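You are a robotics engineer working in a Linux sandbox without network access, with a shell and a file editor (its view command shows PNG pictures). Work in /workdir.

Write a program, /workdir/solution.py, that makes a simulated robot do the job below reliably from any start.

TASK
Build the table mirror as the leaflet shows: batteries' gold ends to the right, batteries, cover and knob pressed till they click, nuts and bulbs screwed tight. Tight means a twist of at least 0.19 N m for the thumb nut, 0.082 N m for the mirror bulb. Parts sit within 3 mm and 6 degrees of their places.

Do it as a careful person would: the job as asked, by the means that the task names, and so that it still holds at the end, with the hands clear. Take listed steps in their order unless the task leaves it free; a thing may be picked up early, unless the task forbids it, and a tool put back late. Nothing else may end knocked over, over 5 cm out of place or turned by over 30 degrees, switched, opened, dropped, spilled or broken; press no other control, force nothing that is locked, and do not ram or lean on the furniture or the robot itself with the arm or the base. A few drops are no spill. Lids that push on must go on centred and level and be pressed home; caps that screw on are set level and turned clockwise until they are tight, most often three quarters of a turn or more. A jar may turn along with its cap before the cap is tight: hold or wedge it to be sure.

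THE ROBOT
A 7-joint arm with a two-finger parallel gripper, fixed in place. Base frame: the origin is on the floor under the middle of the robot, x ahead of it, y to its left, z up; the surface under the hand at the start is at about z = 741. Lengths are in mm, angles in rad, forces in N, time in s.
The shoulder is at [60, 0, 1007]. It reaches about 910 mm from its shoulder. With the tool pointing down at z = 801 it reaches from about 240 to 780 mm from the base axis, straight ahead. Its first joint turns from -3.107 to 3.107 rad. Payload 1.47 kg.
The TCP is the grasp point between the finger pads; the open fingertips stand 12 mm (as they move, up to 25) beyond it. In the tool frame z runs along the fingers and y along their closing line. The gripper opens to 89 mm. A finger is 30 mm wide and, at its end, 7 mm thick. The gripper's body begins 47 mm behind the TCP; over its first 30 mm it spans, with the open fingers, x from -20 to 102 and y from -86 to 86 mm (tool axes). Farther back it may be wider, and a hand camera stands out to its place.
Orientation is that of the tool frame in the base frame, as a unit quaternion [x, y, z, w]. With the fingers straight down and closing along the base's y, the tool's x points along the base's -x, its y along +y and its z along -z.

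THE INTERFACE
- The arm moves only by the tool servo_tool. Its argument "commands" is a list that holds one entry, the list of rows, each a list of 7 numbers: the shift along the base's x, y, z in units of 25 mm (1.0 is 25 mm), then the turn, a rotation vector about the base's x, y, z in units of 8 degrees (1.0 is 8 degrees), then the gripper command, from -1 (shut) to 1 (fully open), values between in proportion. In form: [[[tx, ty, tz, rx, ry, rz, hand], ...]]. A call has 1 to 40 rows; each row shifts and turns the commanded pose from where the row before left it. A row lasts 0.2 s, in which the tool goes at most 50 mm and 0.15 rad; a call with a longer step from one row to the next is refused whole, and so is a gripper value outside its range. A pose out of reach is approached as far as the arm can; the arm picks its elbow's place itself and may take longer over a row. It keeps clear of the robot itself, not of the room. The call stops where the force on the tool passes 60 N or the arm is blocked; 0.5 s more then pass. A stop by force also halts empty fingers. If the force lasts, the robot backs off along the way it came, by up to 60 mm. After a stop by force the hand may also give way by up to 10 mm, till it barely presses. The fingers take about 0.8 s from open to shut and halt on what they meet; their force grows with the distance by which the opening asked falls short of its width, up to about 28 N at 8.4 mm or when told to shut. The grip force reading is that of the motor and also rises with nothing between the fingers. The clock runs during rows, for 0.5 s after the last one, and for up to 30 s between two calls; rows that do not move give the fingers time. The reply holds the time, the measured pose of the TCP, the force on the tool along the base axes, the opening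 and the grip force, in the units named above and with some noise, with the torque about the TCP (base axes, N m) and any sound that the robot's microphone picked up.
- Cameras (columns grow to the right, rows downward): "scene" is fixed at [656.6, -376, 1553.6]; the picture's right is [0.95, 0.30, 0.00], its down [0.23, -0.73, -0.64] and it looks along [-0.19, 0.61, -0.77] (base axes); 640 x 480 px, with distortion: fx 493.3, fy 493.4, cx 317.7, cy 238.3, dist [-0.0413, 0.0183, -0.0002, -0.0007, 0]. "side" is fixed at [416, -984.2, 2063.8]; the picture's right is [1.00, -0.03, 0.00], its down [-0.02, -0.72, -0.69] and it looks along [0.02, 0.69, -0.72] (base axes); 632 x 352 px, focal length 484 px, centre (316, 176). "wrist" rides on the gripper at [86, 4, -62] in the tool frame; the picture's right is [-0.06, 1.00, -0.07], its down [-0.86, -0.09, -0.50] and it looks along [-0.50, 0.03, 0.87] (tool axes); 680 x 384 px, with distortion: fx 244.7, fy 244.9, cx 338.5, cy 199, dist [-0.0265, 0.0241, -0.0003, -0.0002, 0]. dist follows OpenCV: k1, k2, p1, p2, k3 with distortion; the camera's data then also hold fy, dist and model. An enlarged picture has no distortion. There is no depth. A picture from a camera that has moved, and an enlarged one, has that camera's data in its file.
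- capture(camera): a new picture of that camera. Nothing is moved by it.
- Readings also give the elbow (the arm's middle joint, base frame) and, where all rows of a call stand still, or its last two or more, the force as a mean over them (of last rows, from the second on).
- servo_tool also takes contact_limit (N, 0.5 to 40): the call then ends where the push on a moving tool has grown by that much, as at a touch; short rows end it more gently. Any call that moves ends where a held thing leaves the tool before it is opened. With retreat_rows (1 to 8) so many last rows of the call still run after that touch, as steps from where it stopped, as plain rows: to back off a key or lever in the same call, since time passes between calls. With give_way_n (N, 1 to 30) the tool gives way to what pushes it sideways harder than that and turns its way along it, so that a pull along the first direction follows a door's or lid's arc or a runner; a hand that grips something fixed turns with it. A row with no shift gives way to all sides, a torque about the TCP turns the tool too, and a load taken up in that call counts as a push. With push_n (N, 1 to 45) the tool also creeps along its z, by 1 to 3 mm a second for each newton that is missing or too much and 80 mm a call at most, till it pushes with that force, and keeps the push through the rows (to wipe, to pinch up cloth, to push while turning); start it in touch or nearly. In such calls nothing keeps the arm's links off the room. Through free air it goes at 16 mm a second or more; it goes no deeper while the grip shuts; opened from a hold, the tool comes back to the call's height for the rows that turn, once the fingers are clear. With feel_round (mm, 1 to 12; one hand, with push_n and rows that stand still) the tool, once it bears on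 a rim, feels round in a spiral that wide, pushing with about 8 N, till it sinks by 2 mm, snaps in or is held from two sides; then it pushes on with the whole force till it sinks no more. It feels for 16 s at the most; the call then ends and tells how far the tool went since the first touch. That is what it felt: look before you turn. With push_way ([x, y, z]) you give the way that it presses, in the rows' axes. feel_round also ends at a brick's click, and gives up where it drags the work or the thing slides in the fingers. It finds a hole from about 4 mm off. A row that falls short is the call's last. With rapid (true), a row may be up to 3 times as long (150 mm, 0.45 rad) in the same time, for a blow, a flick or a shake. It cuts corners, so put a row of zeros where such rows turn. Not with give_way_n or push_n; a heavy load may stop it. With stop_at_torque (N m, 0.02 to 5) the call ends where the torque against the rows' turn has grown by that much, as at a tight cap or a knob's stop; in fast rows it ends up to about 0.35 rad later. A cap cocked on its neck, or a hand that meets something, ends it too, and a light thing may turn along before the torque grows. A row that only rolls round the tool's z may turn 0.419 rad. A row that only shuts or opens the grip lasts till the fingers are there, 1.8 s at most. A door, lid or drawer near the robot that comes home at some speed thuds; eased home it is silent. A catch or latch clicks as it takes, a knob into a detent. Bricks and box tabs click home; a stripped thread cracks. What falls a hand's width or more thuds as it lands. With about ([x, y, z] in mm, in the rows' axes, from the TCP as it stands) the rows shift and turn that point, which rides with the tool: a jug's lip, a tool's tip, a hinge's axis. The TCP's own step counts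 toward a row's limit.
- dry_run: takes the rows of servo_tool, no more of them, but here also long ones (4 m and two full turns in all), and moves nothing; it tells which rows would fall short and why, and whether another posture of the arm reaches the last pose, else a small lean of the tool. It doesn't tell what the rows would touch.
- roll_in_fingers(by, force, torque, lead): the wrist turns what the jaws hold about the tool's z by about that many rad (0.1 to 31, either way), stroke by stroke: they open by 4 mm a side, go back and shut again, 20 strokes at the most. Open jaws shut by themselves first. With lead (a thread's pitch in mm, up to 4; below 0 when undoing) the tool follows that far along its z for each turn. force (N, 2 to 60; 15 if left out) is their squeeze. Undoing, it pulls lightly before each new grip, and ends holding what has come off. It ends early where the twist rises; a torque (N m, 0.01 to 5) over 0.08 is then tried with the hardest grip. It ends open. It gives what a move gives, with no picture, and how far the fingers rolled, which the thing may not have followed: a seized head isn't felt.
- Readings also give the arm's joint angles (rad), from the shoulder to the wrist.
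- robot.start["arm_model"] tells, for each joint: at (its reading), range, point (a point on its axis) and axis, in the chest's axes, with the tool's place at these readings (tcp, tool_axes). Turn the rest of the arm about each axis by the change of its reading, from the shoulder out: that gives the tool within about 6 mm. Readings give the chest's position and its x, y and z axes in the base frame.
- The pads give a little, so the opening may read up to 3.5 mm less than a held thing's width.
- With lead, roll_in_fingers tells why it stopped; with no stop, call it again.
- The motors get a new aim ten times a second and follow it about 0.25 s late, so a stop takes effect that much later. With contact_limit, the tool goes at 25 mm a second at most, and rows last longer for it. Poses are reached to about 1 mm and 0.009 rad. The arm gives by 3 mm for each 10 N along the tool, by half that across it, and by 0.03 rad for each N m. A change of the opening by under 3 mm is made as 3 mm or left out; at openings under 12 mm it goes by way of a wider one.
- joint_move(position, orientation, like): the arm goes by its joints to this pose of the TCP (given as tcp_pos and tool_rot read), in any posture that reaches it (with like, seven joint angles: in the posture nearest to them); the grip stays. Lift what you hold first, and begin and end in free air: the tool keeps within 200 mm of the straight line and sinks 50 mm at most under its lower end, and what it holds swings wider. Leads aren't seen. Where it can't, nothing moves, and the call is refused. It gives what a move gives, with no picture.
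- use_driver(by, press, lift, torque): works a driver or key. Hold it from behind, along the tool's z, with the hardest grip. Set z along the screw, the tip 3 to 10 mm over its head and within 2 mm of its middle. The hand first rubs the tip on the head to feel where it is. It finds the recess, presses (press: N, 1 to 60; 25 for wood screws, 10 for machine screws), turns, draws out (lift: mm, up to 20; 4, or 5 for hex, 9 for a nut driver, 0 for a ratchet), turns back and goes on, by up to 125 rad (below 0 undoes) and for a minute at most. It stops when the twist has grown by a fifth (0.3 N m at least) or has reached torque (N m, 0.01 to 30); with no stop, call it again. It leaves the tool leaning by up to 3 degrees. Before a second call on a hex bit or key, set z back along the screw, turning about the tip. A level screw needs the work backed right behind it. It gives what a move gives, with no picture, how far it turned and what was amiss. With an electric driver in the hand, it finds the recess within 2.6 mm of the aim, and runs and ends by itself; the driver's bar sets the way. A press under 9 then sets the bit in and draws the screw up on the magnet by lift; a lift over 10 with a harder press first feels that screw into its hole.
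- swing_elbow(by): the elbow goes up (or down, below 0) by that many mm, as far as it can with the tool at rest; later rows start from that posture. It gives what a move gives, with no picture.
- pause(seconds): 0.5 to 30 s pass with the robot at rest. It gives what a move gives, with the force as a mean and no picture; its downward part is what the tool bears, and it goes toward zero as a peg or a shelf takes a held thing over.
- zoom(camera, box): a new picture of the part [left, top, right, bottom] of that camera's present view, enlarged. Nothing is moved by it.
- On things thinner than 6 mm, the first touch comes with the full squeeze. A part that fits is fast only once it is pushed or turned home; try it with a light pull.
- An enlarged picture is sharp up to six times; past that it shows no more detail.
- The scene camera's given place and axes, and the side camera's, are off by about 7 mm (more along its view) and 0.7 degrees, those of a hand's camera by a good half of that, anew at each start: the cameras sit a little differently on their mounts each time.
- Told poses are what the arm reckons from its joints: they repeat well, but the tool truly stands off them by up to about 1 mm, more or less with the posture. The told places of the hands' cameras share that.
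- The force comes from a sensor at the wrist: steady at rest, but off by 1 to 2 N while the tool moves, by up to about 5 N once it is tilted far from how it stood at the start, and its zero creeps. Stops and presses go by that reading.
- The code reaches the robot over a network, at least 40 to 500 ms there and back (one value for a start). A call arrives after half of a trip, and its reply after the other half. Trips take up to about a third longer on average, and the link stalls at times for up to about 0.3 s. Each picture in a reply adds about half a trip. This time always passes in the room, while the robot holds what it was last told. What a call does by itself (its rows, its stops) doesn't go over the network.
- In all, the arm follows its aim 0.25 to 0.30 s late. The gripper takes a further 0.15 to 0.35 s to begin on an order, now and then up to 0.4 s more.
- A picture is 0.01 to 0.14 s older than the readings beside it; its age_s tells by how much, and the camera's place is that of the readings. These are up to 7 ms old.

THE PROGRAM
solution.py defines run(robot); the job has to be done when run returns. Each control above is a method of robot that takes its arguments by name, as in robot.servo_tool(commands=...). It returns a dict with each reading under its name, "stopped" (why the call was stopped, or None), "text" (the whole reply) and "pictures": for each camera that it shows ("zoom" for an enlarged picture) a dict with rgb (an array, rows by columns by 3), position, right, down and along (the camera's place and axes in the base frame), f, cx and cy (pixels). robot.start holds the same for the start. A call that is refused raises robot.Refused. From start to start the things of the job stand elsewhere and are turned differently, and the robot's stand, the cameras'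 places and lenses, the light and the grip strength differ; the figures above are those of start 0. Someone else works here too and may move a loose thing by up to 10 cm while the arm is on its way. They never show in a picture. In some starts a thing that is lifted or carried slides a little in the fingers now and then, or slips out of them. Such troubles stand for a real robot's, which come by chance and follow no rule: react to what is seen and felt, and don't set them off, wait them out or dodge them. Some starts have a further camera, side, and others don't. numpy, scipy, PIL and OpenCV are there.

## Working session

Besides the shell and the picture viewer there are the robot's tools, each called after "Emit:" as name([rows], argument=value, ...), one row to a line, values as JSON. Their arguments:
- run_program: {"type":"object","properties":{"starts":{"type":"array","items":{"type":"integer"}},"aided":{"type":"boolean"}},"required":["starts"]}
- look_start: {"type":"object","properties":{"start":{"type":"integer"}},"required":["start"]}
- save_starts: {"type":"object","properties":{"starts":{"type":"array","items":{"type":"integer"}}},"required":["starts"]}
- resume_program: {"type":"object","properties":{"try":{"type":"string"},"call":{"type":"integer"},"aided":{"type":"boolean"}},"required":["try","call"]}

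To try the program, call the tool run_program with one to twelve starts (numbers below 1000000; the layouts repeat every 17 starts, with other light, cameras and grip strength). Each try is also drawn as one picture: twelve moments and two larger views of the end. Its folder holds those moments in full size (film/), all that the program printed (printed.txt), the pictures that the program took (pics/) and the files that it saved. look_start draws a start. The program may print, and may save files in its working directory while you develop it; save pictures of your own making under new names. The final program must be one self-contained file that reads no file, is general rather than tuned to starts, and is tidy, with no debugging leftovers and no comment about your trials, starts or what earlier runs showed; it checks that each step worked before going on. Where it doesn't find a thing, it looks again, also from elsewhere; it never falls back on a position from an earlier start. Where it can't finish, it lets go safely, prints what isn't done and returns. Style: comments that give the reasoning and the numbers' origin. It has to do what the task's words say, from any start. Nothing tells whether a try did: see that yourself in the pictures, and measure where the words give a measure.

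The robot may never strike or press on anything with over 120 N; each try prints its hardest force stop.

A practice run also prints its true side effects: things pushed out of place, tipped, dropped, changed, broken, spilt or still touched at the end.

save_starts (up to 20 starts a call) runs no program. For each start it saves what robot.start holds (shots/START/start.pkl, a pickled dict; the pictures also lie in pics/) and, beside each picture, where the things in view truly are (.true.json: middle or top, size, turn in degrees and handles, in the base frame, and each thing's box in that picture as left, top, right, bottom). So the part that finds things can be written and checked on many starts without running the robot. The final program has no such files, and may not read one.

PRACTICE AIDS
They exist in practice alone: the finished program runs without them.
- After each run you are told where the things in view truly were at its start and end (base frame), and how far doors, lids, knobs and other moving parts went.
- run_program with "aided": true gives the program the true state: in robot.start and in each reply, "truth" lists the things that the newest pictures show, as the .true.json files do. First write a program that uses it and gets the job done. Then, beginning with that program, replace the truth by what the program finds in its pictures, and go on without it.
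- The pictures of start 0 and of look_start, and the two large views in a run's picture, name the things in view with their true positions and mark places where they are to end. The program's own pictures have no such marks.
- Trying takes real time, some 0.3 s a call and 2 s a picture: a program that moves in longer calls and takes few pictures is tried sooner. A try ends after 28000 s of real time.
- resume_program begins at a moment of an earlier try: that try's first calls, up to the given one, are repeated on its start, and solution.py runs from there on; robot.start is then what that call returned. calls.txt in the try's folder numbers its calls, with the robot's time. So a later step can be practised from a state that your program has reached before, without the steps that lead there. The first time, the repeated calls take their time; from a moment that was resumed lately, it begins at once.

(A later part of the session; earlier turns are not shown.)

```bash
cd /workdir && cat src/d_arm.py src/h_survey.py
```

```text
# ---------------------------------------------------------------------------
# The arm: its reach, and moves that are given as poses of the tool.
# ---------------------------------------------------------------------------

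OPEN = 88.8                   # the widest opening


class Setback(Exception):
    """A step did not work; it may be tried again."""


class Chain:
    """The arm's kinematics, from the model in robot.start, for many poses at once."""

    def __init__(self, start):
        model = start["arm_model"]
        chest = pose(np.transpose(start["chest axes"]), start["chest position"])
        self.rest, self.points = np.array(model["at"]), put(chest, model["point"])
        self.axes = unit(model["axis"]) @ chest[:3, :3].T
        self.tool = chest @ frame(model["tool_axes"][2], model["tool_axes"][0], model["tcp"])
        self.shoulder = self.points[0]

    def forward(self, joints):
        """The tool's poses, how they change with each joint, and the joints' places."""
        T, axes, points = np.tile(np.eye(4), (len(joints), 1, 1)), [], []
        for angles, axis, point in zip((joints - self.rest).T, self.axes, self.points):
            axes.append(T[:, :3, :3] @ axis)
            points.append(T[:, :3, :3] @ point + T[:, :3, 3])
            T[:, :3, :3] = T[:, :3, :3] @ Rotation.from_rotvec(angles[:, None] * axis).as_matrix()
            T[:, :3, 3] = points[-1] - T[:, :3, :3] @ point
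        T, points = T @ self.tool, np.array(points)
        return T, np.concatenate([np.cross(axes, T[:, :3, 3] - points), axes], 2).transpose(1, 2, 0), points

    def solve(self, goals):
        """Joint angles with the elbow straight up, and each pose's ease: its least margin to a limit."""
        goals = np.reshape(goals, (-1, 4, 4))
        wrist = goals[:, :3, 3] - 247 * goals[:, :3, 2] - self.shoulder     # the sixth joint's place on the tool
        azimuth = np.arctan2(wrist[:, 1], wrist[:, 0])
        joints = np.tile([0, 0.3, 0, 1.7, 0, 1.14, 0.0], (len(goals), 1))
        joints[:, 0], joints[:, 6] = azimuth, azimuth - np.arctan2(goals[:, 1, 0], goals[:, 0, 0])
        free, weight = [0, 1, 3, 4, 5, 6], np.repeat([1 / 300, 1], 3)
        for _ in range(14):
            T, J, _ = self.forward(joints)
            twist = Rotation.from_matrix(goals[:, :3, :3] @ T[:, :3, :3].transpose(0, 2, 1)).as_rotvec()
            miss, J = np.c_[goals[:, :3, 3] - T[:, :3, 3], twist] * weight, J[:, :, free] * weight[:, None]
            Jt = J.transpose(0, 2, 1)
            step = np.linalg.solve(Jt @ J + 1e-3 * np.eye(6), Jt @ miss[..., None])[..., 0]
            joints[:, free] += step / np.maximum(np.abs(step).max(1, keepdims=True) / 0.5, 1)
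        joints[:, 6] = wrap(joints[:, 6])
        # The elbow is stretched at 0.40 rad and ends at 3.16, the wrist is singular at 0 and the roll
        # ends at 3.05; a wrist within 180 mm of the shoulder's axis meets the robot itself.
        ease = np.min([joints[:, 3] - 0.58, joints[:, 5] - 0.22, 2.9 - np.abs(joints[:, 6]), 3.05 - joints[:, 3],
                       2.0 - np.abs(joints[:, 4]), (np.hypot(wrist[:, 0], wrist[:, 1]) - 190) / 200], 0)
        return joints, np.where(np.abs(miss).max(1) < 0.004, ease, -1)

    def ease(self, goals):
        return self.solve(goals)[1]


def line(A, B, step, angle=0.1):
    """Poses after A on the straight way to B, at most step and angle apart."""
    rotvec = turn_between(A, B)
    count = int(np.ceil(max(gap(A, B) / step, np.linalg.norm(rotvec) / angle, 1)))
    return [pose((turn(rotvec * k) @ A)[:3, :3], (1 - k) * A[:3, 3] + k * B[:3, 3])
            for k in np.arange(1, count + 1) / count]


class Arm:
    """The robot's controls. aim is the commanded pose, from which the rows count."""

    def __init__(self, robot):
        self.robot, self.reading, self.chain = robot, robot.start, Chain(robot.start)
        self.aim, self.opening, self.heard = self.tool, OPEN, ""
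        self.camera = robot.capture(camera="wrist")["pictures"]["wrist"]
        self.lens = Lens(inverse(self.tool) @ camera_pose(self.camera))

    @property
    def tool(self):
        return pose(Rotation.from_quat(self.reading["tool_rot"]).as_matrix(), self.reading["tcp_pos"])

    @property
    def width(self):
        return self.reading["width"]

    @property
    def force(self):
        return np.array(self.reading.get("mean force", self.reading["ft_force"]))

    def call(self, control, **arguments):
        try:
            self.reading = getattr(self.robot, control)(**arguments)
        except self.robot.Refused as refusal:
            raise Setback(f"{control} was refused: {refusal}") from None
        self.heard += self.reading["text"]
        if self.reading["stopped"]:
            self.aim = self.tool
        return self.reading["stopped"]

    def follow(self, poses, rest=0, **options):
        """Go through the poses, a row each, then stand for rest rows; return why it stopped, if it did."""
        poses = list(poses) or [self.aim]
        poses += poses[-1:] * rest
        for first in range(0, len(poses), 40):
            rows = []
            for T in poses[first:first + 40]:
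                rows.append(np.r_[(T[:3, 3] - self.aim[:3, 3]) / 25, turn_between(self.aim, T) / np.radians(8),
                                  2 * self.opening / OPEN - 1].tolist())
                self.aim = T
            if stopped := self.call("servo_tool", commands=[rows], **options):
                return stopped
        return None

    def move(self, poses, rest=0):
        """Follow poses that lie in free air, in rows of at most 45 mm and 0.14 rad."""
        rows = [T for A, B in zip([self.aim] + poses, poses) for T in line(A, B, 45, 0.14)]
        if stopped := self.follow(rows, rest):
            raise Setback(stopped)

    def settle(self):
        """Make sure that the tool is at its aim: after a row that fell short, the robot counts on from there."""
        goal = self.aim
        for _ in range(3):
            if gap(self.tool, goal) < 1.6:      # poses are reached to about 1 mm
                return
            self.aim = pose(goal[:3, :3], self.tool[:3, 3])
            self.glide(goal, step=5, rest=1)
        raise Setback("the arm does not get there")

    def glide(self, goal, step=15.0, rest=0):
        self.move(line(self.aim, goal, step), rest)

    def feel(self, by, limit, step=2.0):
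        """Creep on by this shift; tell whether a push of limit newtons came first."""
        start, way = self.aim, unit(by)
        if not self.follow(line(start, shift(by) @ start, step), contact_limit=limit):
            return False
        self.aim = shift(way * (way @ (self.tool - start)[:3, 3])) @ start     # such a stop leaves the aim on the line
        return True

    def feel_down(self, height, limit, step=2.0):
        return self.feel((height - self.aim[2, 3]) * Z, limit, step)

    def bear_down(self, push, poses=(), **options):
        """Let the robot keep up a downward push; the aim then is where the tool has got to."""
        self.follow(poses, rest=2, push_n=push, push_way=[0, 0, -1], **options)
        self.aim = pose(self.aim[:3, :3], self.tool[:3, 3])

    def roll(self, by, pitch, torque):
        """Turn what is between the jaws along its thread; tell whether the twist rose to torque."""
        stopped = self.call("roll_in_fingers", by=by, force=20, torque=torque, lead=float(np.sign(by) * pitch))
        self.aim, self.opening = self.tool, self.width
        return "twist" in (stopped or "")

    def jaws(self, opening):
        self.opening = float(np.clip(opening, 0, OPEN))
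        self.follow([])

    def swing(self, goal):
        """Go to goal by the joints, which also puts the elbow straight up; tell whether the robot would."""
        try:
            stopped = self.call("joint_move", position=goal[:3, 3].tolist(), like=self.chain.solve(goal)[0][0].tolist(),
                                orientation=Rotation.from_matrix(goal[:3, :3]).as_quat().tolist())
        except Setback:
            return False
        if stopped:
            raise Setback(stopped)
        self.aim = goal
        return True

    def look(self, points=None, margin=10.0):
        """A view of the points and margin mm round them, or of all that the camera sees."""
        size = np.array(self.camera["rgb"].shape[1::-1], float)
        middle = half = size / 2
        if points is not None:
            q = put(inverse(self.tool @ self.lens.seat), np.reshape(points, (-1, 3)))
            px_per_mm = self.camera["f"] / np.maximum(q[:, 2:], 30)
            uv = q[:, :2] * px_per_mm + [self.camera["cx"], self.camera["cy"]]
            low, high = np.clip([(uv - margin * px_per_mm).min(0), (uv + margin * px_per_mm).max(0)], 0, size)
            half = size / 2 * max(*(high - low) / size, 1 / 6)      # sharp up to six times
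            middle = np.clip((low + high) / 2, half, size - half)
        box = np.clip([middle - half, middle + half], 0, size).ravel().tolist()
        return View(self.robot.zoom(camera="wrist", box=box)["pictures"]["zoom"], self.lens, self.width)
# ---------------------------------------------------------------------------
# Surveying: finding everything at first, and again whatever has moved.
# ---------------------------------------------------------------------------

def overview(bench, azimuth, radius=620):
    """A whole picture from high over the table, and the point in its middle."""
    centre = bench.chain.shoulder * [1, 1, 0] + radius * level(azimuth) + bench.table * Z
    bench.look_down_on(centre, 490, 0, 0.45)
    return bench.arm.look(), centre


def balance_white(lens, colours):
    white = np.median(np.reshape(colours, (-1, 3)), 0) + 1
    lens.balance = np.float32(lens.balance * white.mean() / white)


def find_base(bench):
    """Look for the base ahead of the hand, then farther and farther to both sides."""
    arm = bench.arm
    azimuth = heading(bench.outward(arm.tool[:3, 3]))
    arm.glide(pose(arm.aim[:3, :3], bench.chain.shoulder + 430 * level(azimuth) + 130 * Z), step=40)
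    for aside in (0, 0.5, -0.5, 1, -1, 1.6, -1.6):
        view, centre = overview(bench, azimuth + aside)
        # The palest pixels are those of the base and the leaflet.
        palest = view.rgb.min(2) >= np.percentile(view.rgb.min(2), 96)
        balance_white(bench.lens, view.rgb[palest] * bench.lens.balance)
        if found := find(bench, "base", 1, Layers([view], centre, 520, 8), resize=0.04):
            return found[0]
    raise Setback("the base is nowhere to be seen")


def calibrate(bench, base):
    """Measure the camera's seat and colour cast and the base's pose and size, all on the base.

    Views from four sides and two distances leave only the height open: the
    camera may sit higher and the base too. A touch settles that.
    """
    arm, lens, views = bench.arm, bench.lens, []
    azimuth = heading(bench.outward(base.at(0, 0, 0)))
    for roll, distance in ((-2.4, 460), (-2.4, 330), (-0.8, 330), (0.8, 460), (0.8, 330), (2.4, 330)):
        bench.travel(bench.within_reach(bench.viewpoint(base.at(0, 10, DECK), distance, azimuth - roll)))
        views += [arm.look([base.at(x, y, DECK) for x in (-130, 130) for y in (-70, 70)], 20),
                  arm.look(base.at(20, WELL_Y, DECK), 55)]
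        if len(views) == 2:
            fit(base, views[:1], 20, (15, 15, 0), (0, 0, 0.1), resize=0.04)
        views += [arm.look(base.at(x, ROD_Y, ROD_TOP - 10), 30) for x in (-ROD_X, ROD_X)]
    spots = np.array([[base.at(x, y, DECK) for x in (-50, 60) for y in (-50, -15, 20, 55)]])
    balance_white(lens, [view.colours(view.project(spots)) for view in views[::4]])
    fit(base, views[::4], 12, 10, (0, 0, 0.1), resize=0.04, reseat=True)
    if fit(base, views, 3, (3, 3, 0), (0, 0, 0.1), resize=0.02, reseat=True) < SEEN:
        raise Setback("the views of the base do not agree")
    spot = base.at(0, 35, DECK)
    error = touch(bench, spot, np.radians(range(0, 360, 15)), 16) - spot[2]
    base.T, lens.seat = raised(base.T, error), shift(-error * Z) @ lens.seat
    bench.base, bench.table = base, base.T[2, 3]


def touch(bench, spot, sides, doubt):
    """Set the shut fingertips on a spot whose height is known to doubt mm; return the height that they feel."""
    arm, tip = bench.arm, fingertip(0)
    poses = np.array([frame(-Z, level(side), spot + doubt * Z) @ turn(lean) @ shift(-tip * Z)
                      for side in sides for lean in (0 * X, 0.25 * X, -0.25 * X)])
    stance = best_stance(bench, poses, 0, bench.obstacles(), 0, gaps=(0,))
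    if stance is NO_STANCE:
        raise Setback("the fingers cannot get at the place to touch")
    arm.jaws(0)
    bench.travel(raised(poses[stance.which], 20))
    arm.glide(poses[stance.which], step=5)
    if not arm.feel_down(arm.aim[2, 3] - 2 * doubt, 3, step=1):
        raise Setback("the fingers met nothing")
    return put(arm.tool, tip * Z)[2]


def scan(bench, point):
    """Look at the table within 240 mm of point; each part of it shows from both sides, the middle from six places."""
    centre, views = np.r_[point[:2], bench.table + 30], []
    out = bench.outward(centre)
    for aside, far in ((-1, -1), (1, -1), (1, 0), (1, 1), (-1, 1), (-1, 0)):
        bench.look_down_on(centre + 70 * far * out, 390, 0.35 * aside, 0.3 + 0.25 * far)
        views += [bench.arm.look(centre + (70 * far + 85 * half) * out, 115) for half in (-1, 1)]
    return Layers(views, centre, 240, 2)


def search(bench, kinds):
    """Search for missing parts: where one was last seen, then on the trays and all round, the nearest places first."""
    azimuth = heading(bench.outward(bench.base.middle))
    places = [thing.middle for thing in bench.of_kind("rack", "tray")]
    places += [bench.chain.shoulder + radius * level(azimuth + aside)
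               for radius in (400, 640) for aside in (-1.2, -0.8, -0.4, 0, 0.4, 0.8, 1.2)]
    for place in sorted([bench.last_seen] + places, key=lambda place: np.hypot(*(place - bench.last_seen)[:2])):
        if not set(kinds) & set(bench.missing()):
            return
        layers = scan(bench, place)
        for kind, count in bench.missing().items():
            for thing in find(bench, kind, count, layers, least=0.45):      # a close look settles the doubtful ones
                with contextlib.suppress(Setback):
                    inspect(bench, thing)


def survey_tray(bench, tray):
    """Find the parts on a tray. If it has some, return how well it fits as the one with the rack, either way round."""
    if not bench.missing():
        return []
    layers = scan(bench, tray.middle)
    fit_resting(bench, tray, layers.views, 9, height=0)
    parts = [part for kind, count in bench.missing().items() for part in find(bench, kind, count, layers)]
    if not any(tray.solids().distance(part.skin()).min() < 15 for part in parts):
        return []
    racks = [Thing("rack", T, tray.scale) for T in tray.T @ symmetries("tray")]
    return [(fit(rack, layers.views, 4, (2, 2, 0), (0, 0, 0.01), bench.obstacles(tray)), rack, tray) for rack in racks]


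def survey(bench):
    """Find the base, the trays with their parts, and the leaflet, which the hand must keep off."""
    bench.things, bench.base = [], None
    calibrate(bench, find_base(bench))
    centre = bench.last_seen = bench.base.middle + 80 * bench.outward(bench.base.middle)
    for radius in (620, 520):
        if len(bench.of_kind("tray")) < 2 or not bench.of_kind("leaflet"):
            views = [overview(bench, heading(bench.outward(centre)) + aside, radius)[0] for aside in (0.8, 0.3, -0.3, -0.8)]
            layers = Layers(views, centre, 680, 8)
            for kind, count in (("tray", 3), ("leaflet", 1)):       # from afar, other wood may pass for a tray
                find(bench, kind, count - len(bench.of_kind(kind)), layers)
    racks = []
    for tray in sorted(bench.of_kind("tray"), key=lambda tray: gap(tray.T, bench.base.T)):
        if ways := survey_tray(bench, tray):
            racks += ways
        else:
            bench.things.remove(tray)
    if racks:       # on which tray it is, and at which of its sides
        _, rack, tray = max(racks, key=lambda entry: entry[0])
        bench.things[bench.things.index(tray)] = rack
        bench.last_seen = rack.at(0, 120, 0)        # a bulb that has fallen off the rack may have rolled away
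    search(bench, KIT)
    track_base(bench, bench.base.middle)


def inspect(bench, thing):
    """Measure a loose part and its neighbours from close by; return the views of it."""
    arm, middle, radius = bench.arm, thing.middle, thing.shape.radius * thing.scale
    close, wide, fits = [], [], []
    for T in bench.stereo(thing):
        bench.travel(T)
        close.append(arm.look(middle, radius + 12))
        wide.append(arm.look(middle, 90))
    for thing.T in (thing.T, shift(middle) @ turn(np.pi * Z) @ shift(-middle) @ thing.T):    # either way round
        fits.append((fit_resting(bench, thing, close, 6), thing.T))
    share, thing.T = max(fits, key=lambda pair: pair[0])
    if share < SEEN:
        bench.forget(thing)
        raise Setback(f"the {thing.kind} is no longer where it was")
    for other in bench.loose(middle)[1:4] + bench.of_kind("rack"):
        before = other.T
        if fit_resting(bench, other, wide, 3, height=3 * (other.kind in KIT)) < SEEN:
            other.T = before
    return close


def track_base(bench, focus):
    """Measure the base again, most closely round focus, for it slides easily. Tell whether it was still there."""
    arm, base, before = bench.arm, bench.base, bench.base.T

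    def refit(T, views, reach):
        trial = base.moved(T)
        screens = bench.obstacles(base, *bench.mounted) + all_solids(bench.mounted).placed(T @ inverse(before))
        if bench.held:
            screens += bench.held.moved(arm.tool @ bench.in_hand).solids()
        return fit(trial, views, reach, (reach, reach, 0), (0, 0, reach / 150), screens), trial.T

    outline = [base.at(x, y, DECK) for x in (-130, 130) for y in (-70, 70)]
    share, T = refit(before, [arm.look(outline, 15), arm.look(focus, 40)], 6)
    still_there = share > SEEN
    for aside in (0, 0.3, -0.3):
        if share <= SEEN:
            views = [overview(bench, heading(bench.outward(base.middle)) + aside)[0]]
            tried = itertools.islice(guesses(bench, "base", Layers(views, base.middle, 360, 8)), 8)
            share, T = max((refit(guess.T, views, 20) for guess in [base, *tried] if gap(guess.T, before) < 130),
                           key=lambda pair: pair[0])        # nobody moves it by more than 10 cm
    if share <= SEEN:
        raise Setback("the base is not to be seen")
    for thing in [base] + bench.mounted:
        thing.T = T @ inverse(before) @ thing.T
    return still_there
```

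```bash
cd /workdir && cat src/c_shapes.py src/e_finding.py
```

```text
# ---------------------------------------------------------------------------
# Models. The kit's measures are those of the leaflet's plan view and of
# close-ups, for a base 260 mm long; all parts share one size factor.
# ---------------------------------------------------------------------------

KIT = {"pane": 1, "pillar": 2, "bar": 1, "cup": 1, "bulb": 3, "cover": 1, "knob": 1, "battery": 2, "nut": 2}
DECK = 31.0                   # the base's top face
ROD_X, ROD_Y, ROD_TOP = 100.0, 44.0, 192.5
WELL_Y, CELL_PITCH = -26.0, 28.0
PLUS_X = 42.0                 # the red marks, at the batteries' gold ends
CUP_AT, KNOB_AT = (-85.0, -30.0), (85.0, -30.0)
SHAFT_TOP = 43.0
PILLAR_TOP, PANE_TOP = 130.0, 124.0
BAR_TOP, SOCKET_TOP, SOCKET_PITCH = 16.0, 29.5, 52.0
NUT_TOP, KNOB_TOP, CUP_TOP, COVER_TOP, BULB_TOP = 14.2, 17.0, 55.0, 14.0, 62.0
CELL_RADIUS, CELL_HALF, BULB_RADIUS = 7.0, 24.3, 14.0
TRAY_FLOOR, RIM_TOP, RACK_TOP = 5.0, 15.5, 20.0
# A thread's pitch, the twist to ask for, and the part's width and the fingertips' height on it while it is turned.
Thread = namedtuple("Thread", "pitch torque width tips")
THREADS = {"nut": Thread(1.25, 0.24, 26.8, 4), "bulb": Thread(2.75, 0.11, 28, 28)}


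def base_shape():
    shape = Shape()
    shape.block((-130, 130), (-70, 70), (3.3, DECK - 0.2), WHITE, corner=14, solid=False)
    wx, wy = 26.5, (WELL_Y - 31.2, WELL_Y + 31.2)
    for xs, ys in (((-130, -wx), (-70, 70)), ((wx, 130), (-70, 70)), ((-wx, wx), (-70, wy[0])), ((-wx, wx), (wy[1], 70))):
        shape.block(xs, ys, (0, DECK))
    shape.block((-wx, wx), wy, (0, 10))
    for k, side in enumerate((-1, 1)):
        shape.line((side * wx, wy[0], DECK), (side * wx, wy[1], DECK), Z, -side * X, ANY)
        shape.line((-wx, wy[k], DECK), (wx, wy[k], DECK), Z, -side * Y, ANY)
        y = WELL_Y + side * CELL_PITCH / 2
        for a, b in ((3.2, 0.6), (0.6, 3.2)):
            shape.patch((PLUS_X - a, PLUS_X + a), (y - b, y + b), DECK, RED)
        shape.lathe([(4, DECK + 6), (4, ROD_TOP - 1.7), (2.9, ROD_TOP)], STEEL, (side * ROD_X, ROD_Y), smooth=True)
        xs = sorted((side * 84.3, side * 112))
        shape.patch(xs, (ROD_Y - 10.6, ROD_Y + 10.6), DECK + 4.7, ANY)
    shape.hole(20.5, DECK + 7, CUP_AT)
    shape.hole(23.4, DECK + 7, CUP_AT)
    shape.lathe([(3, DECK), (3, SHAFT_TOP - 1), (2.2, SHAFT_TOP)], ANY, KNOB_AT)
    return shape


def turned_shape(profile, colour, bore=0.0, smooth=False):
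    shape = Shape()
    shape.lathe(profile, colour, smooth=smooth)
    if bore:
        shape.hole(bore, profile[-1][1])
    return shape


def battery_shape():
    """Its z runs from the middle to the gold end."""
    shape = Shape()
    shape.lathe([(CELL_RADIUS, -CELL_HALF), (CELL_RADIUS, 9.3)], DARK, smooth=True)
    shape.rings.pop()
    shape.rings.append((9.3 * Z, CELL_RADIUS, (1, 0), (0, 1), DARK, True))
    shape.lathe([(CELL_RADIUS, 9.3), (CELL_RADIUS, CELL_HALF)], BRASS, smooth=True)
    shape.rings.pop(-2)
    return shape


def cover_shape():
    shape = Shape()
    shape.block((-32, 32), (-36, 36), (1.3, 2.6), PINK, corner=4, solid=False)
    shape.block((-32, 32), (-36, 36), (0, 2.6))
    shape.block((-16, 16), (-6, 6), (2.6, COVER_TOP))
    return shape


def pillar_shape():
    """Its z is the bore's axis and its x points out of the groove."""
    shape = Shape()
    shape.block((-11, 15), (-10, 10), (0, PILLAR_TOP), PINK)
    shape.lines = [line for line in shape.lines if not (line[0][0] == line[1][0] == 15 and line[0][1] != line[1][1])]
    for side in (-1, 1):
        shape.line((15, side * 4.2, PILLAR_TOP), (15, side * 10, PILLAR_TOP), X, Z, PINK)
        shape.line((15, side * 2.6, 0), (15, side * 10, 0), X, -Z, PINK)
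        shape.line((15, side * 2.6, 0), (15, side * 2.6, PILLAR_TOP - 8), X, side * Y, ANY, True)
    shape.hole(4.6, PILLAR_TOP)
    return shape


def pane_shape(end_marks=()):
    """Its faces mirror the room, so only the bluish rims are of use."""
    shape = Shape()
    shape.block((-91.5, 91.5), (-2, 2), (0, PANE_TOP))
    shape.patch((-91.5, 91.5), (-2, 2), PANE_TOP, GLASS)
    for x, y in itertools.product((-1, 1), repeat=2):
        shape.line((91.5 * x, 2 * y, 0), (91.5 * x, 2 * y, PANE_TOP), x * X, y * Y, ANY)
    for x, z in itertools.product((-1, 1), end_marks):
        shape.line((91.5 * x, -2, z), (91.5 * x, 2, z), Z, x * X, ANY, True)
    return shape


def bar_shape():
    shape = Shape()
    shape.block((-118, 118), (-16, 16), (0, BAR_TOP), WHITE)
    for side in (-1, 1):
        shape.hole(4.5, BAR_TOP, (side * ROD_X, 0))
    for k in (-1, 0, 1):
        shape.lathe([(11.3, BAR_TOP), (11.3, SOCKET_TOP - 0.6), (10.7, SOCKET_TOP)], ANY, (k * SOCKET_PITCH, 0))
        shape.hole(6.7, SOCKET_TOP, (k * SOCKET_PITCH, 0))
    return shape


def tray_shape():
    shape = Shape()
    shape.block((-135, 135), (-115, 115), (0, RIM_TOP), WARM, corner=14, solid=False)
    shape.block((-135, 135), (-115, 115), (0, TRAY_FLOOR))
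    for side in (-1, 1):
        shape.block(sorted((side * 130, side * 135)), (-115, 115), (0, RIM_TOP))
        shape.block((-135, 135), sorted((side * 110, side * 115)), (0, RIM_TOP))
    return shape


def rack_shape():
    """The tray that has the bulb rack and the battery cradles."""
    shape = tray_shape()
    shape.block((-100, 100), (58, 92), (TRAY_FLOOR, RACK_TOP), ANY)
    for x in (-75, 0, 75):
        shape.hole(7, RACK_TOP, (x, 75))
    for x, y in itertools.product((-92, -58), (-30, -75)):
        shape.block((x - 3, x + 3), (y - 7.5, y + 7.5), (TRAY_FLOOR, 9))
        for side in (-9, 9):
            shape.block((x - 3, x + 3), (y + side - 1.5, y + side + 1.5), (TRAY_FLOOR, 17.3))
            shape.patch((x - 2.8, x + 2.8), (y + side - 1.3, y + side + 1.3), 17.3, ANY)
    return shape


def leaflet_shape(height=297):
    """An A3 board that leans back; its origin is the middle of its lower edge."""
    shape, board = Shape(), turn(1.10 * X)
    shape.patch((-210, 210), (0, height), 0, WHITE)
    shape.lines = [(*put(board, line[:4]), *line[4:]) for line in shape.lines[:3]]     # the top is out of view
    shape.solids = Solids.box((-210, 210), (0, 297), (-6, 0)).placed(board)
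    return shape


SHAPES = {
    "leaflet": leaflet_shape(),
    "base": base_shape(), "battery": battery_shape(), "cover": cover_shape(), "pillar": pillar_shape(),
    "pane": pane_shape(), "bar": bar_shape(), "tray": tray_shape(), "rack": rack_shape(),
    "nut": turned_shape([(13.4, 4.3), (13.4, NUT_TOP - 0.5), (12.9, NUT_TOP)], ANY, 4.3),
    "knob": turned_shape([(15, 0), (15, KNOB_TOP - 1), (14, KNOB_TOP)], PINK),
    "cup": turned_shape([(19.9, 1), (19.9, CUP_TOP - 0.5), (19.4, CUP_TOP)], ANY, 16.8),
    "bulb": turned_shape([(10.6, 12), (13, 16), (13, 24.5), (14, 32), (14, 48), (12.1, 55), (7, 60.1),
                          (0, BULB_TOP)], CREAM, smooth=True),
}
SHAPES["bulb"].lathe([(3.5, 0.3), (5.7, 2.5), (5.7, 12)], ANY, smooth=True)
SHAPES["nut"].solids += Solids.cylinder(9, (0, 4.3))


def symmetries(kind):
    """The turns that leave a thing as it is; round ones are tried every 10 degrees."""
    count = {"pillar": 1, "base": 1, "leaflet": 1, "rack": 1, "cover": 2, "pane": 2, "bar": 2, "tray": 2}.get(kind, 36)
    return np.array([turn(2 * np.pi * k / count * Z) for k in range(count)])


def fingertip(width):
    """How far the fingertips stand beyond the TCP: they swing on links of 55 mm."""
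    return float(np.sqrt(55.0 ** 2 - (width / 2 - 8.9) ** 2) - 30.0)


def hand_solids(width, with_camera=True):
    """The hand in the tool's axes: finger plates, their ribs and links, the body and the camera."""
    tip, solids = fingertip(width), Solids()
    for side in (-1, 1):
        for x, inner, outer, back, front in ((16, 0, 7, 40, 0), (8, 7, 13.5, 42, 8), (13, 2, 17.5, 56, 40),
                                             (6, 15, 33, 70, 50), (6, 30, 51 - width / 9, 90, 60)):
            ys = side * (width / 2 + inner), side * (width / 2 + outer)
            solids += Solids.box((-x, x), ys, (tip - back, tip - front))
    solids += Solids.box((-22, 31), (-52, 52), (-80, -47)) + Solids.box((-38, 38), (-52, 52), (-160, -80))
    if with_camera:
        solids += Solids.box((-56, -32), (-22, 22), (-122, -80)) + Solids.cylinder(45, (-260, -160))
        solids += Solids.box(*[(-17, 17)] * 3).placed(shift([95, 0, -81]) @ turn(-0.52 * Y))
        solids += Solids.box((36, 90), (-7, 7), (-130, -88))
    return solids


@functools.cache
def hand_hull(width):
    return Hull(hand_solids(width))
# ---------------------------------------------------------------------------
# Finding things: colours give guesses, and the fit of the edges tells which are right.
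# ---------------------------------------------------------------------------

SEEN = 0.6                    # a thing that is there shows about 0.8 of its edges, a wrong guess about 0.4
LYING = turn(np.pi / 2 * Y)
FACES = {"battery": [LYING], "bulb": [np.eye(4), LYING], "cup": [np.eye(4), LYING],
         "pillar": [np.eye(4)] + [LYING @ turn(k * np.pi / 2 * Z) for k in range(4)]}
# What to look for from above, where that differs from the model: the pane's upright ends tell where it stops.
SIGNS = {"leaflet": leaflet_shape(140), "base": Shape(), "pane": pane_shape(end_marks=range(34, 120, 12))}
SIGNS["base"].block((-130, 130), (-70, 70), (0, DECK), WHITE)


def rests(kind, scale):
    """The poses in which a thing can rest on the plane z = 0, with its middle over the origin."""
    shape = SHAPES[kind]
    return [shift(-scale * np.r_[put(T, shape.middle)[:2], put(T, shape.skin)[:, 2].min()]) @ T
            for T in FACES.get(kind, [np.eye(4)])]


def fit_resting(bench, thing, views, reach, height=3.0, resize=0.0):
    """Fit a thing that rests on something: one that stands is upright, one that lies may slope."""
    about = frame(Z, thing.T[:3, 2 if thing.lying else 0], thing.middle)
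    if not thing.lying:
        thing.T = about @ shift(-thing.scale * thing.shape.middle)
    tilt = (0, 0.1, 0.15) if thing.lying else (0, 0, 0.15)
    return fit(thing, views, reach, (reach, reach, height), tilt, bench.obstacles(thing), about, resize=resize)


class Layers:
    """Views laid on horizontal squares round centre. Only what is at a square's height coincides on it."""

    def __init__(self, views, centre, radius, cell):
        self.views, self.centre, self.cell = views, centre, cell
        ticks = np.arange(-radius, radius + 1, cell)
        self.grid = centre * [1, 1, 0] + ticks[:, None, None] * X + ticks[None, :, None] * Y
        self.pictures = []          # not a number where they show the hand
        for view in views:
            uv = np.stack(np.meshgrid(*[np.linspace(0, n - 1, n // 8) for n in view.size]), -1)
            hand = view.hand().hide(view.eye, view.on_plane(uv, centre[2]).reshape(-1, 3), 2).reshape(uv.shape[:2])
            self.pictures.append(view.rgb * view.lens.balance)
            self.pictures[-1][cv2.resize(np.float32(hand), view.size) > 0] = np.nan
        self.edge_maps = {}

    def _lay(self, pictures, height):
        last, seen = len(self.grid) - 1, []
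        corners = np.array([[0, 0], [0, last], [last, 0], [last, last]])
        for view, picture in zip(self.views, pictures):
            q = put(inverse(view.T), self.grid[corners[:, 1], corners[:, 0]] + height * Z)
            warp = cv2.getPerspectiveTransform(np.float32(view.f * q[:, :2] / q[:, 2:] + view.centre), np.float32(corners))
            seen.append(cv2.warpPerspective(picture, warp, (last + 1, last + 1), borderValue=(np.nan,) * 3))
        return np.array(seen)

    @staticmethod
    def _mean(seen):
        return np.nansum(seen, 0) / np.float32(np.isfinite(seen).sum(0) + 0.2)

    def colours(self, colour):
        """A function of the height: how well each place has the colour, in the mean of the views and at the least."""
        matches = [np.float32(likeness(picture, colour)) for picture in self.pictures]

        @functools.cache
        def at(height):
            seen = self._lay(matches, height)
            return self._mean(seen), np.nan_to_num(np.fmin.reduce(seen), nan=0.5)
        return at

    def edges(self, height):
        """Each place's edge: its strength, up to 1, times the cosine and the sine of twice its normal's heading."""
        if height not in self.edge_maps:
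            x, y = np.gradient(np.sqrt(self._lay(self.pictures, height) + 8), axis=(1, 2))
            xx, xy, yy = (np.einsum("...k,...k", a, b) for a, b in ((x, x), (x, y), (y, y)))
            size = xx + yy + 0.5        # grain and noise stay under 0.5
            self.edge_maps[height] = self._mean((xx - yy) / size), self._mean(2 * xy / size)
        return self.edge_maps[height]

    def probes(self, points, table):
        """For each point of a thing: its height, the thing's places that keep it on the square, and where it is then."""
        def window(by):
            return slice(max(by, 0), len(self.grid) + min(by, 0))

        for i, j, k in np.rint(points / self.cell).astype(int):
            yield table + k * self.cell, (window(-i), window(-j)), (window(i), window(j))


def guesses(bench, kind, layers):
    """Poses, the likeliest first, where the kind's colours fill its outline and end there, and a part's edges show."""
    shape, scale = SIGNS.get(kind, SHAPES[kind]), 1.0 if kind == "leaflet" else bench.scale
    cell, colours, found = layers.cell, functools.cache(layers.colours), []
    # Parts may lie on the table, a tray, its ribs, the rack, one another or the base. They score 0.5 to 0.9.
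    floors, least = ((1, 6, 12, 18, DECK), 0.33) if kind in KIT else ((0,), 0.15)
    for face, rest in enumerate(rests(kind, scale)):
        rows = shape.edges(put(inverse(rest), 3000 * Z) / scale, shape.radius / 6)
        coloured, half_span = rows[:, 9] != ANY, np.hypot(*put(rest, rows[:, :3] * scale).T[:2]).max()
        yaws = np.arange(0, 2 * np.pi / (len(symmetries(kind)) if rest[2, 2] > 0.5 else 1), 2 * cell / half_span)
        for yaw, floor in itertools.product(yaws, floors):
            if kind == "leaflet" and level(yaw + np.pi / 2) @ bench.outward(layers.centre) < 0.2:
                continue        # it faces the robot
            score, T = np.zeros(layers.grid.shape[:2], np.float32), raised(turn(yaw * Z), floor * scale) @ rest
            points, outward = put(T, rows[:, :3] * scale), unit(rows[:, 6:9] @ T[:3, :3].T * [1, 1, 0])
            for outside, by in enumerate((-cell, 1.3 * cell)):
                probes = layers.probes((points + by * outward)[coloured], bench.table)
                for colour, (height, here, there) in zip(rows[coloured, 9], probes):
                    score[here] += np.float32((1 - 2 * outside) / coloured.sum()) * colours(colour)(height)[outside][there]
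            if kind in KIT:
                for (x, y, _), (height, here, there) in zip(outward, layers.probes(points, bench.table)):
                    for share, layer in zip((x * x - y * y, 2 * x * y), layers.edges(height)):
                        score[here] += np.float32(share / len(points)) * layer[there]
                score /= 1 + coloured.any()
            for i, j in np.argwhere((score > least) & (score == cv2.dilate(score, np.ones((9, 9))))):
                found.append((score[i, j], face, yaw, shift(layers.grid[i, j] + bench.table * Z) @ T))
    kept = []
    for _, face, yaw, T in sorted(found, key=lambda guess: -guess[0]):
        thing = Thing(kind, T, scale)
        if all(face != f or abs(wrap(yaw - a)) > 1.2 or np.hypot(*(thing.middle - p)[:2]) > 6 * cell for f, a, p in kept):
            kept.append((face, yaw, thing.middle))
            yield thing


def find(bench, kind, count, layers, resize=0.0, least=SEEN):
    """Add up to count things of this kind to the bench; return them."""
    def new(thing):
        return all(other.solids().distance([thing.middle])[0] > 0
                   and (other.kind not in KIT and kind in KIT or np.linalg.norm(other.middle - thing.middle) > 5 * layers.cell)
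                   for other in bench.things)

    tried = itertools.islice(filter(new, guesses(bench, kind, layers)), 4 + 4 * count)
    rated = [(fit_resting(bench, thing, layers.views, 2.5 * layers.cell, 3 if kind in KIT else 0.5, resize), thing)
             for thing in tried]
    found = []
    for share, thing in sorted(rated, key=lambda pair: -pair[0]):
        if share > least and new(thing) and len(found) < count:
            found.append(thing)
            bench.things.append(thing)
    return found
```

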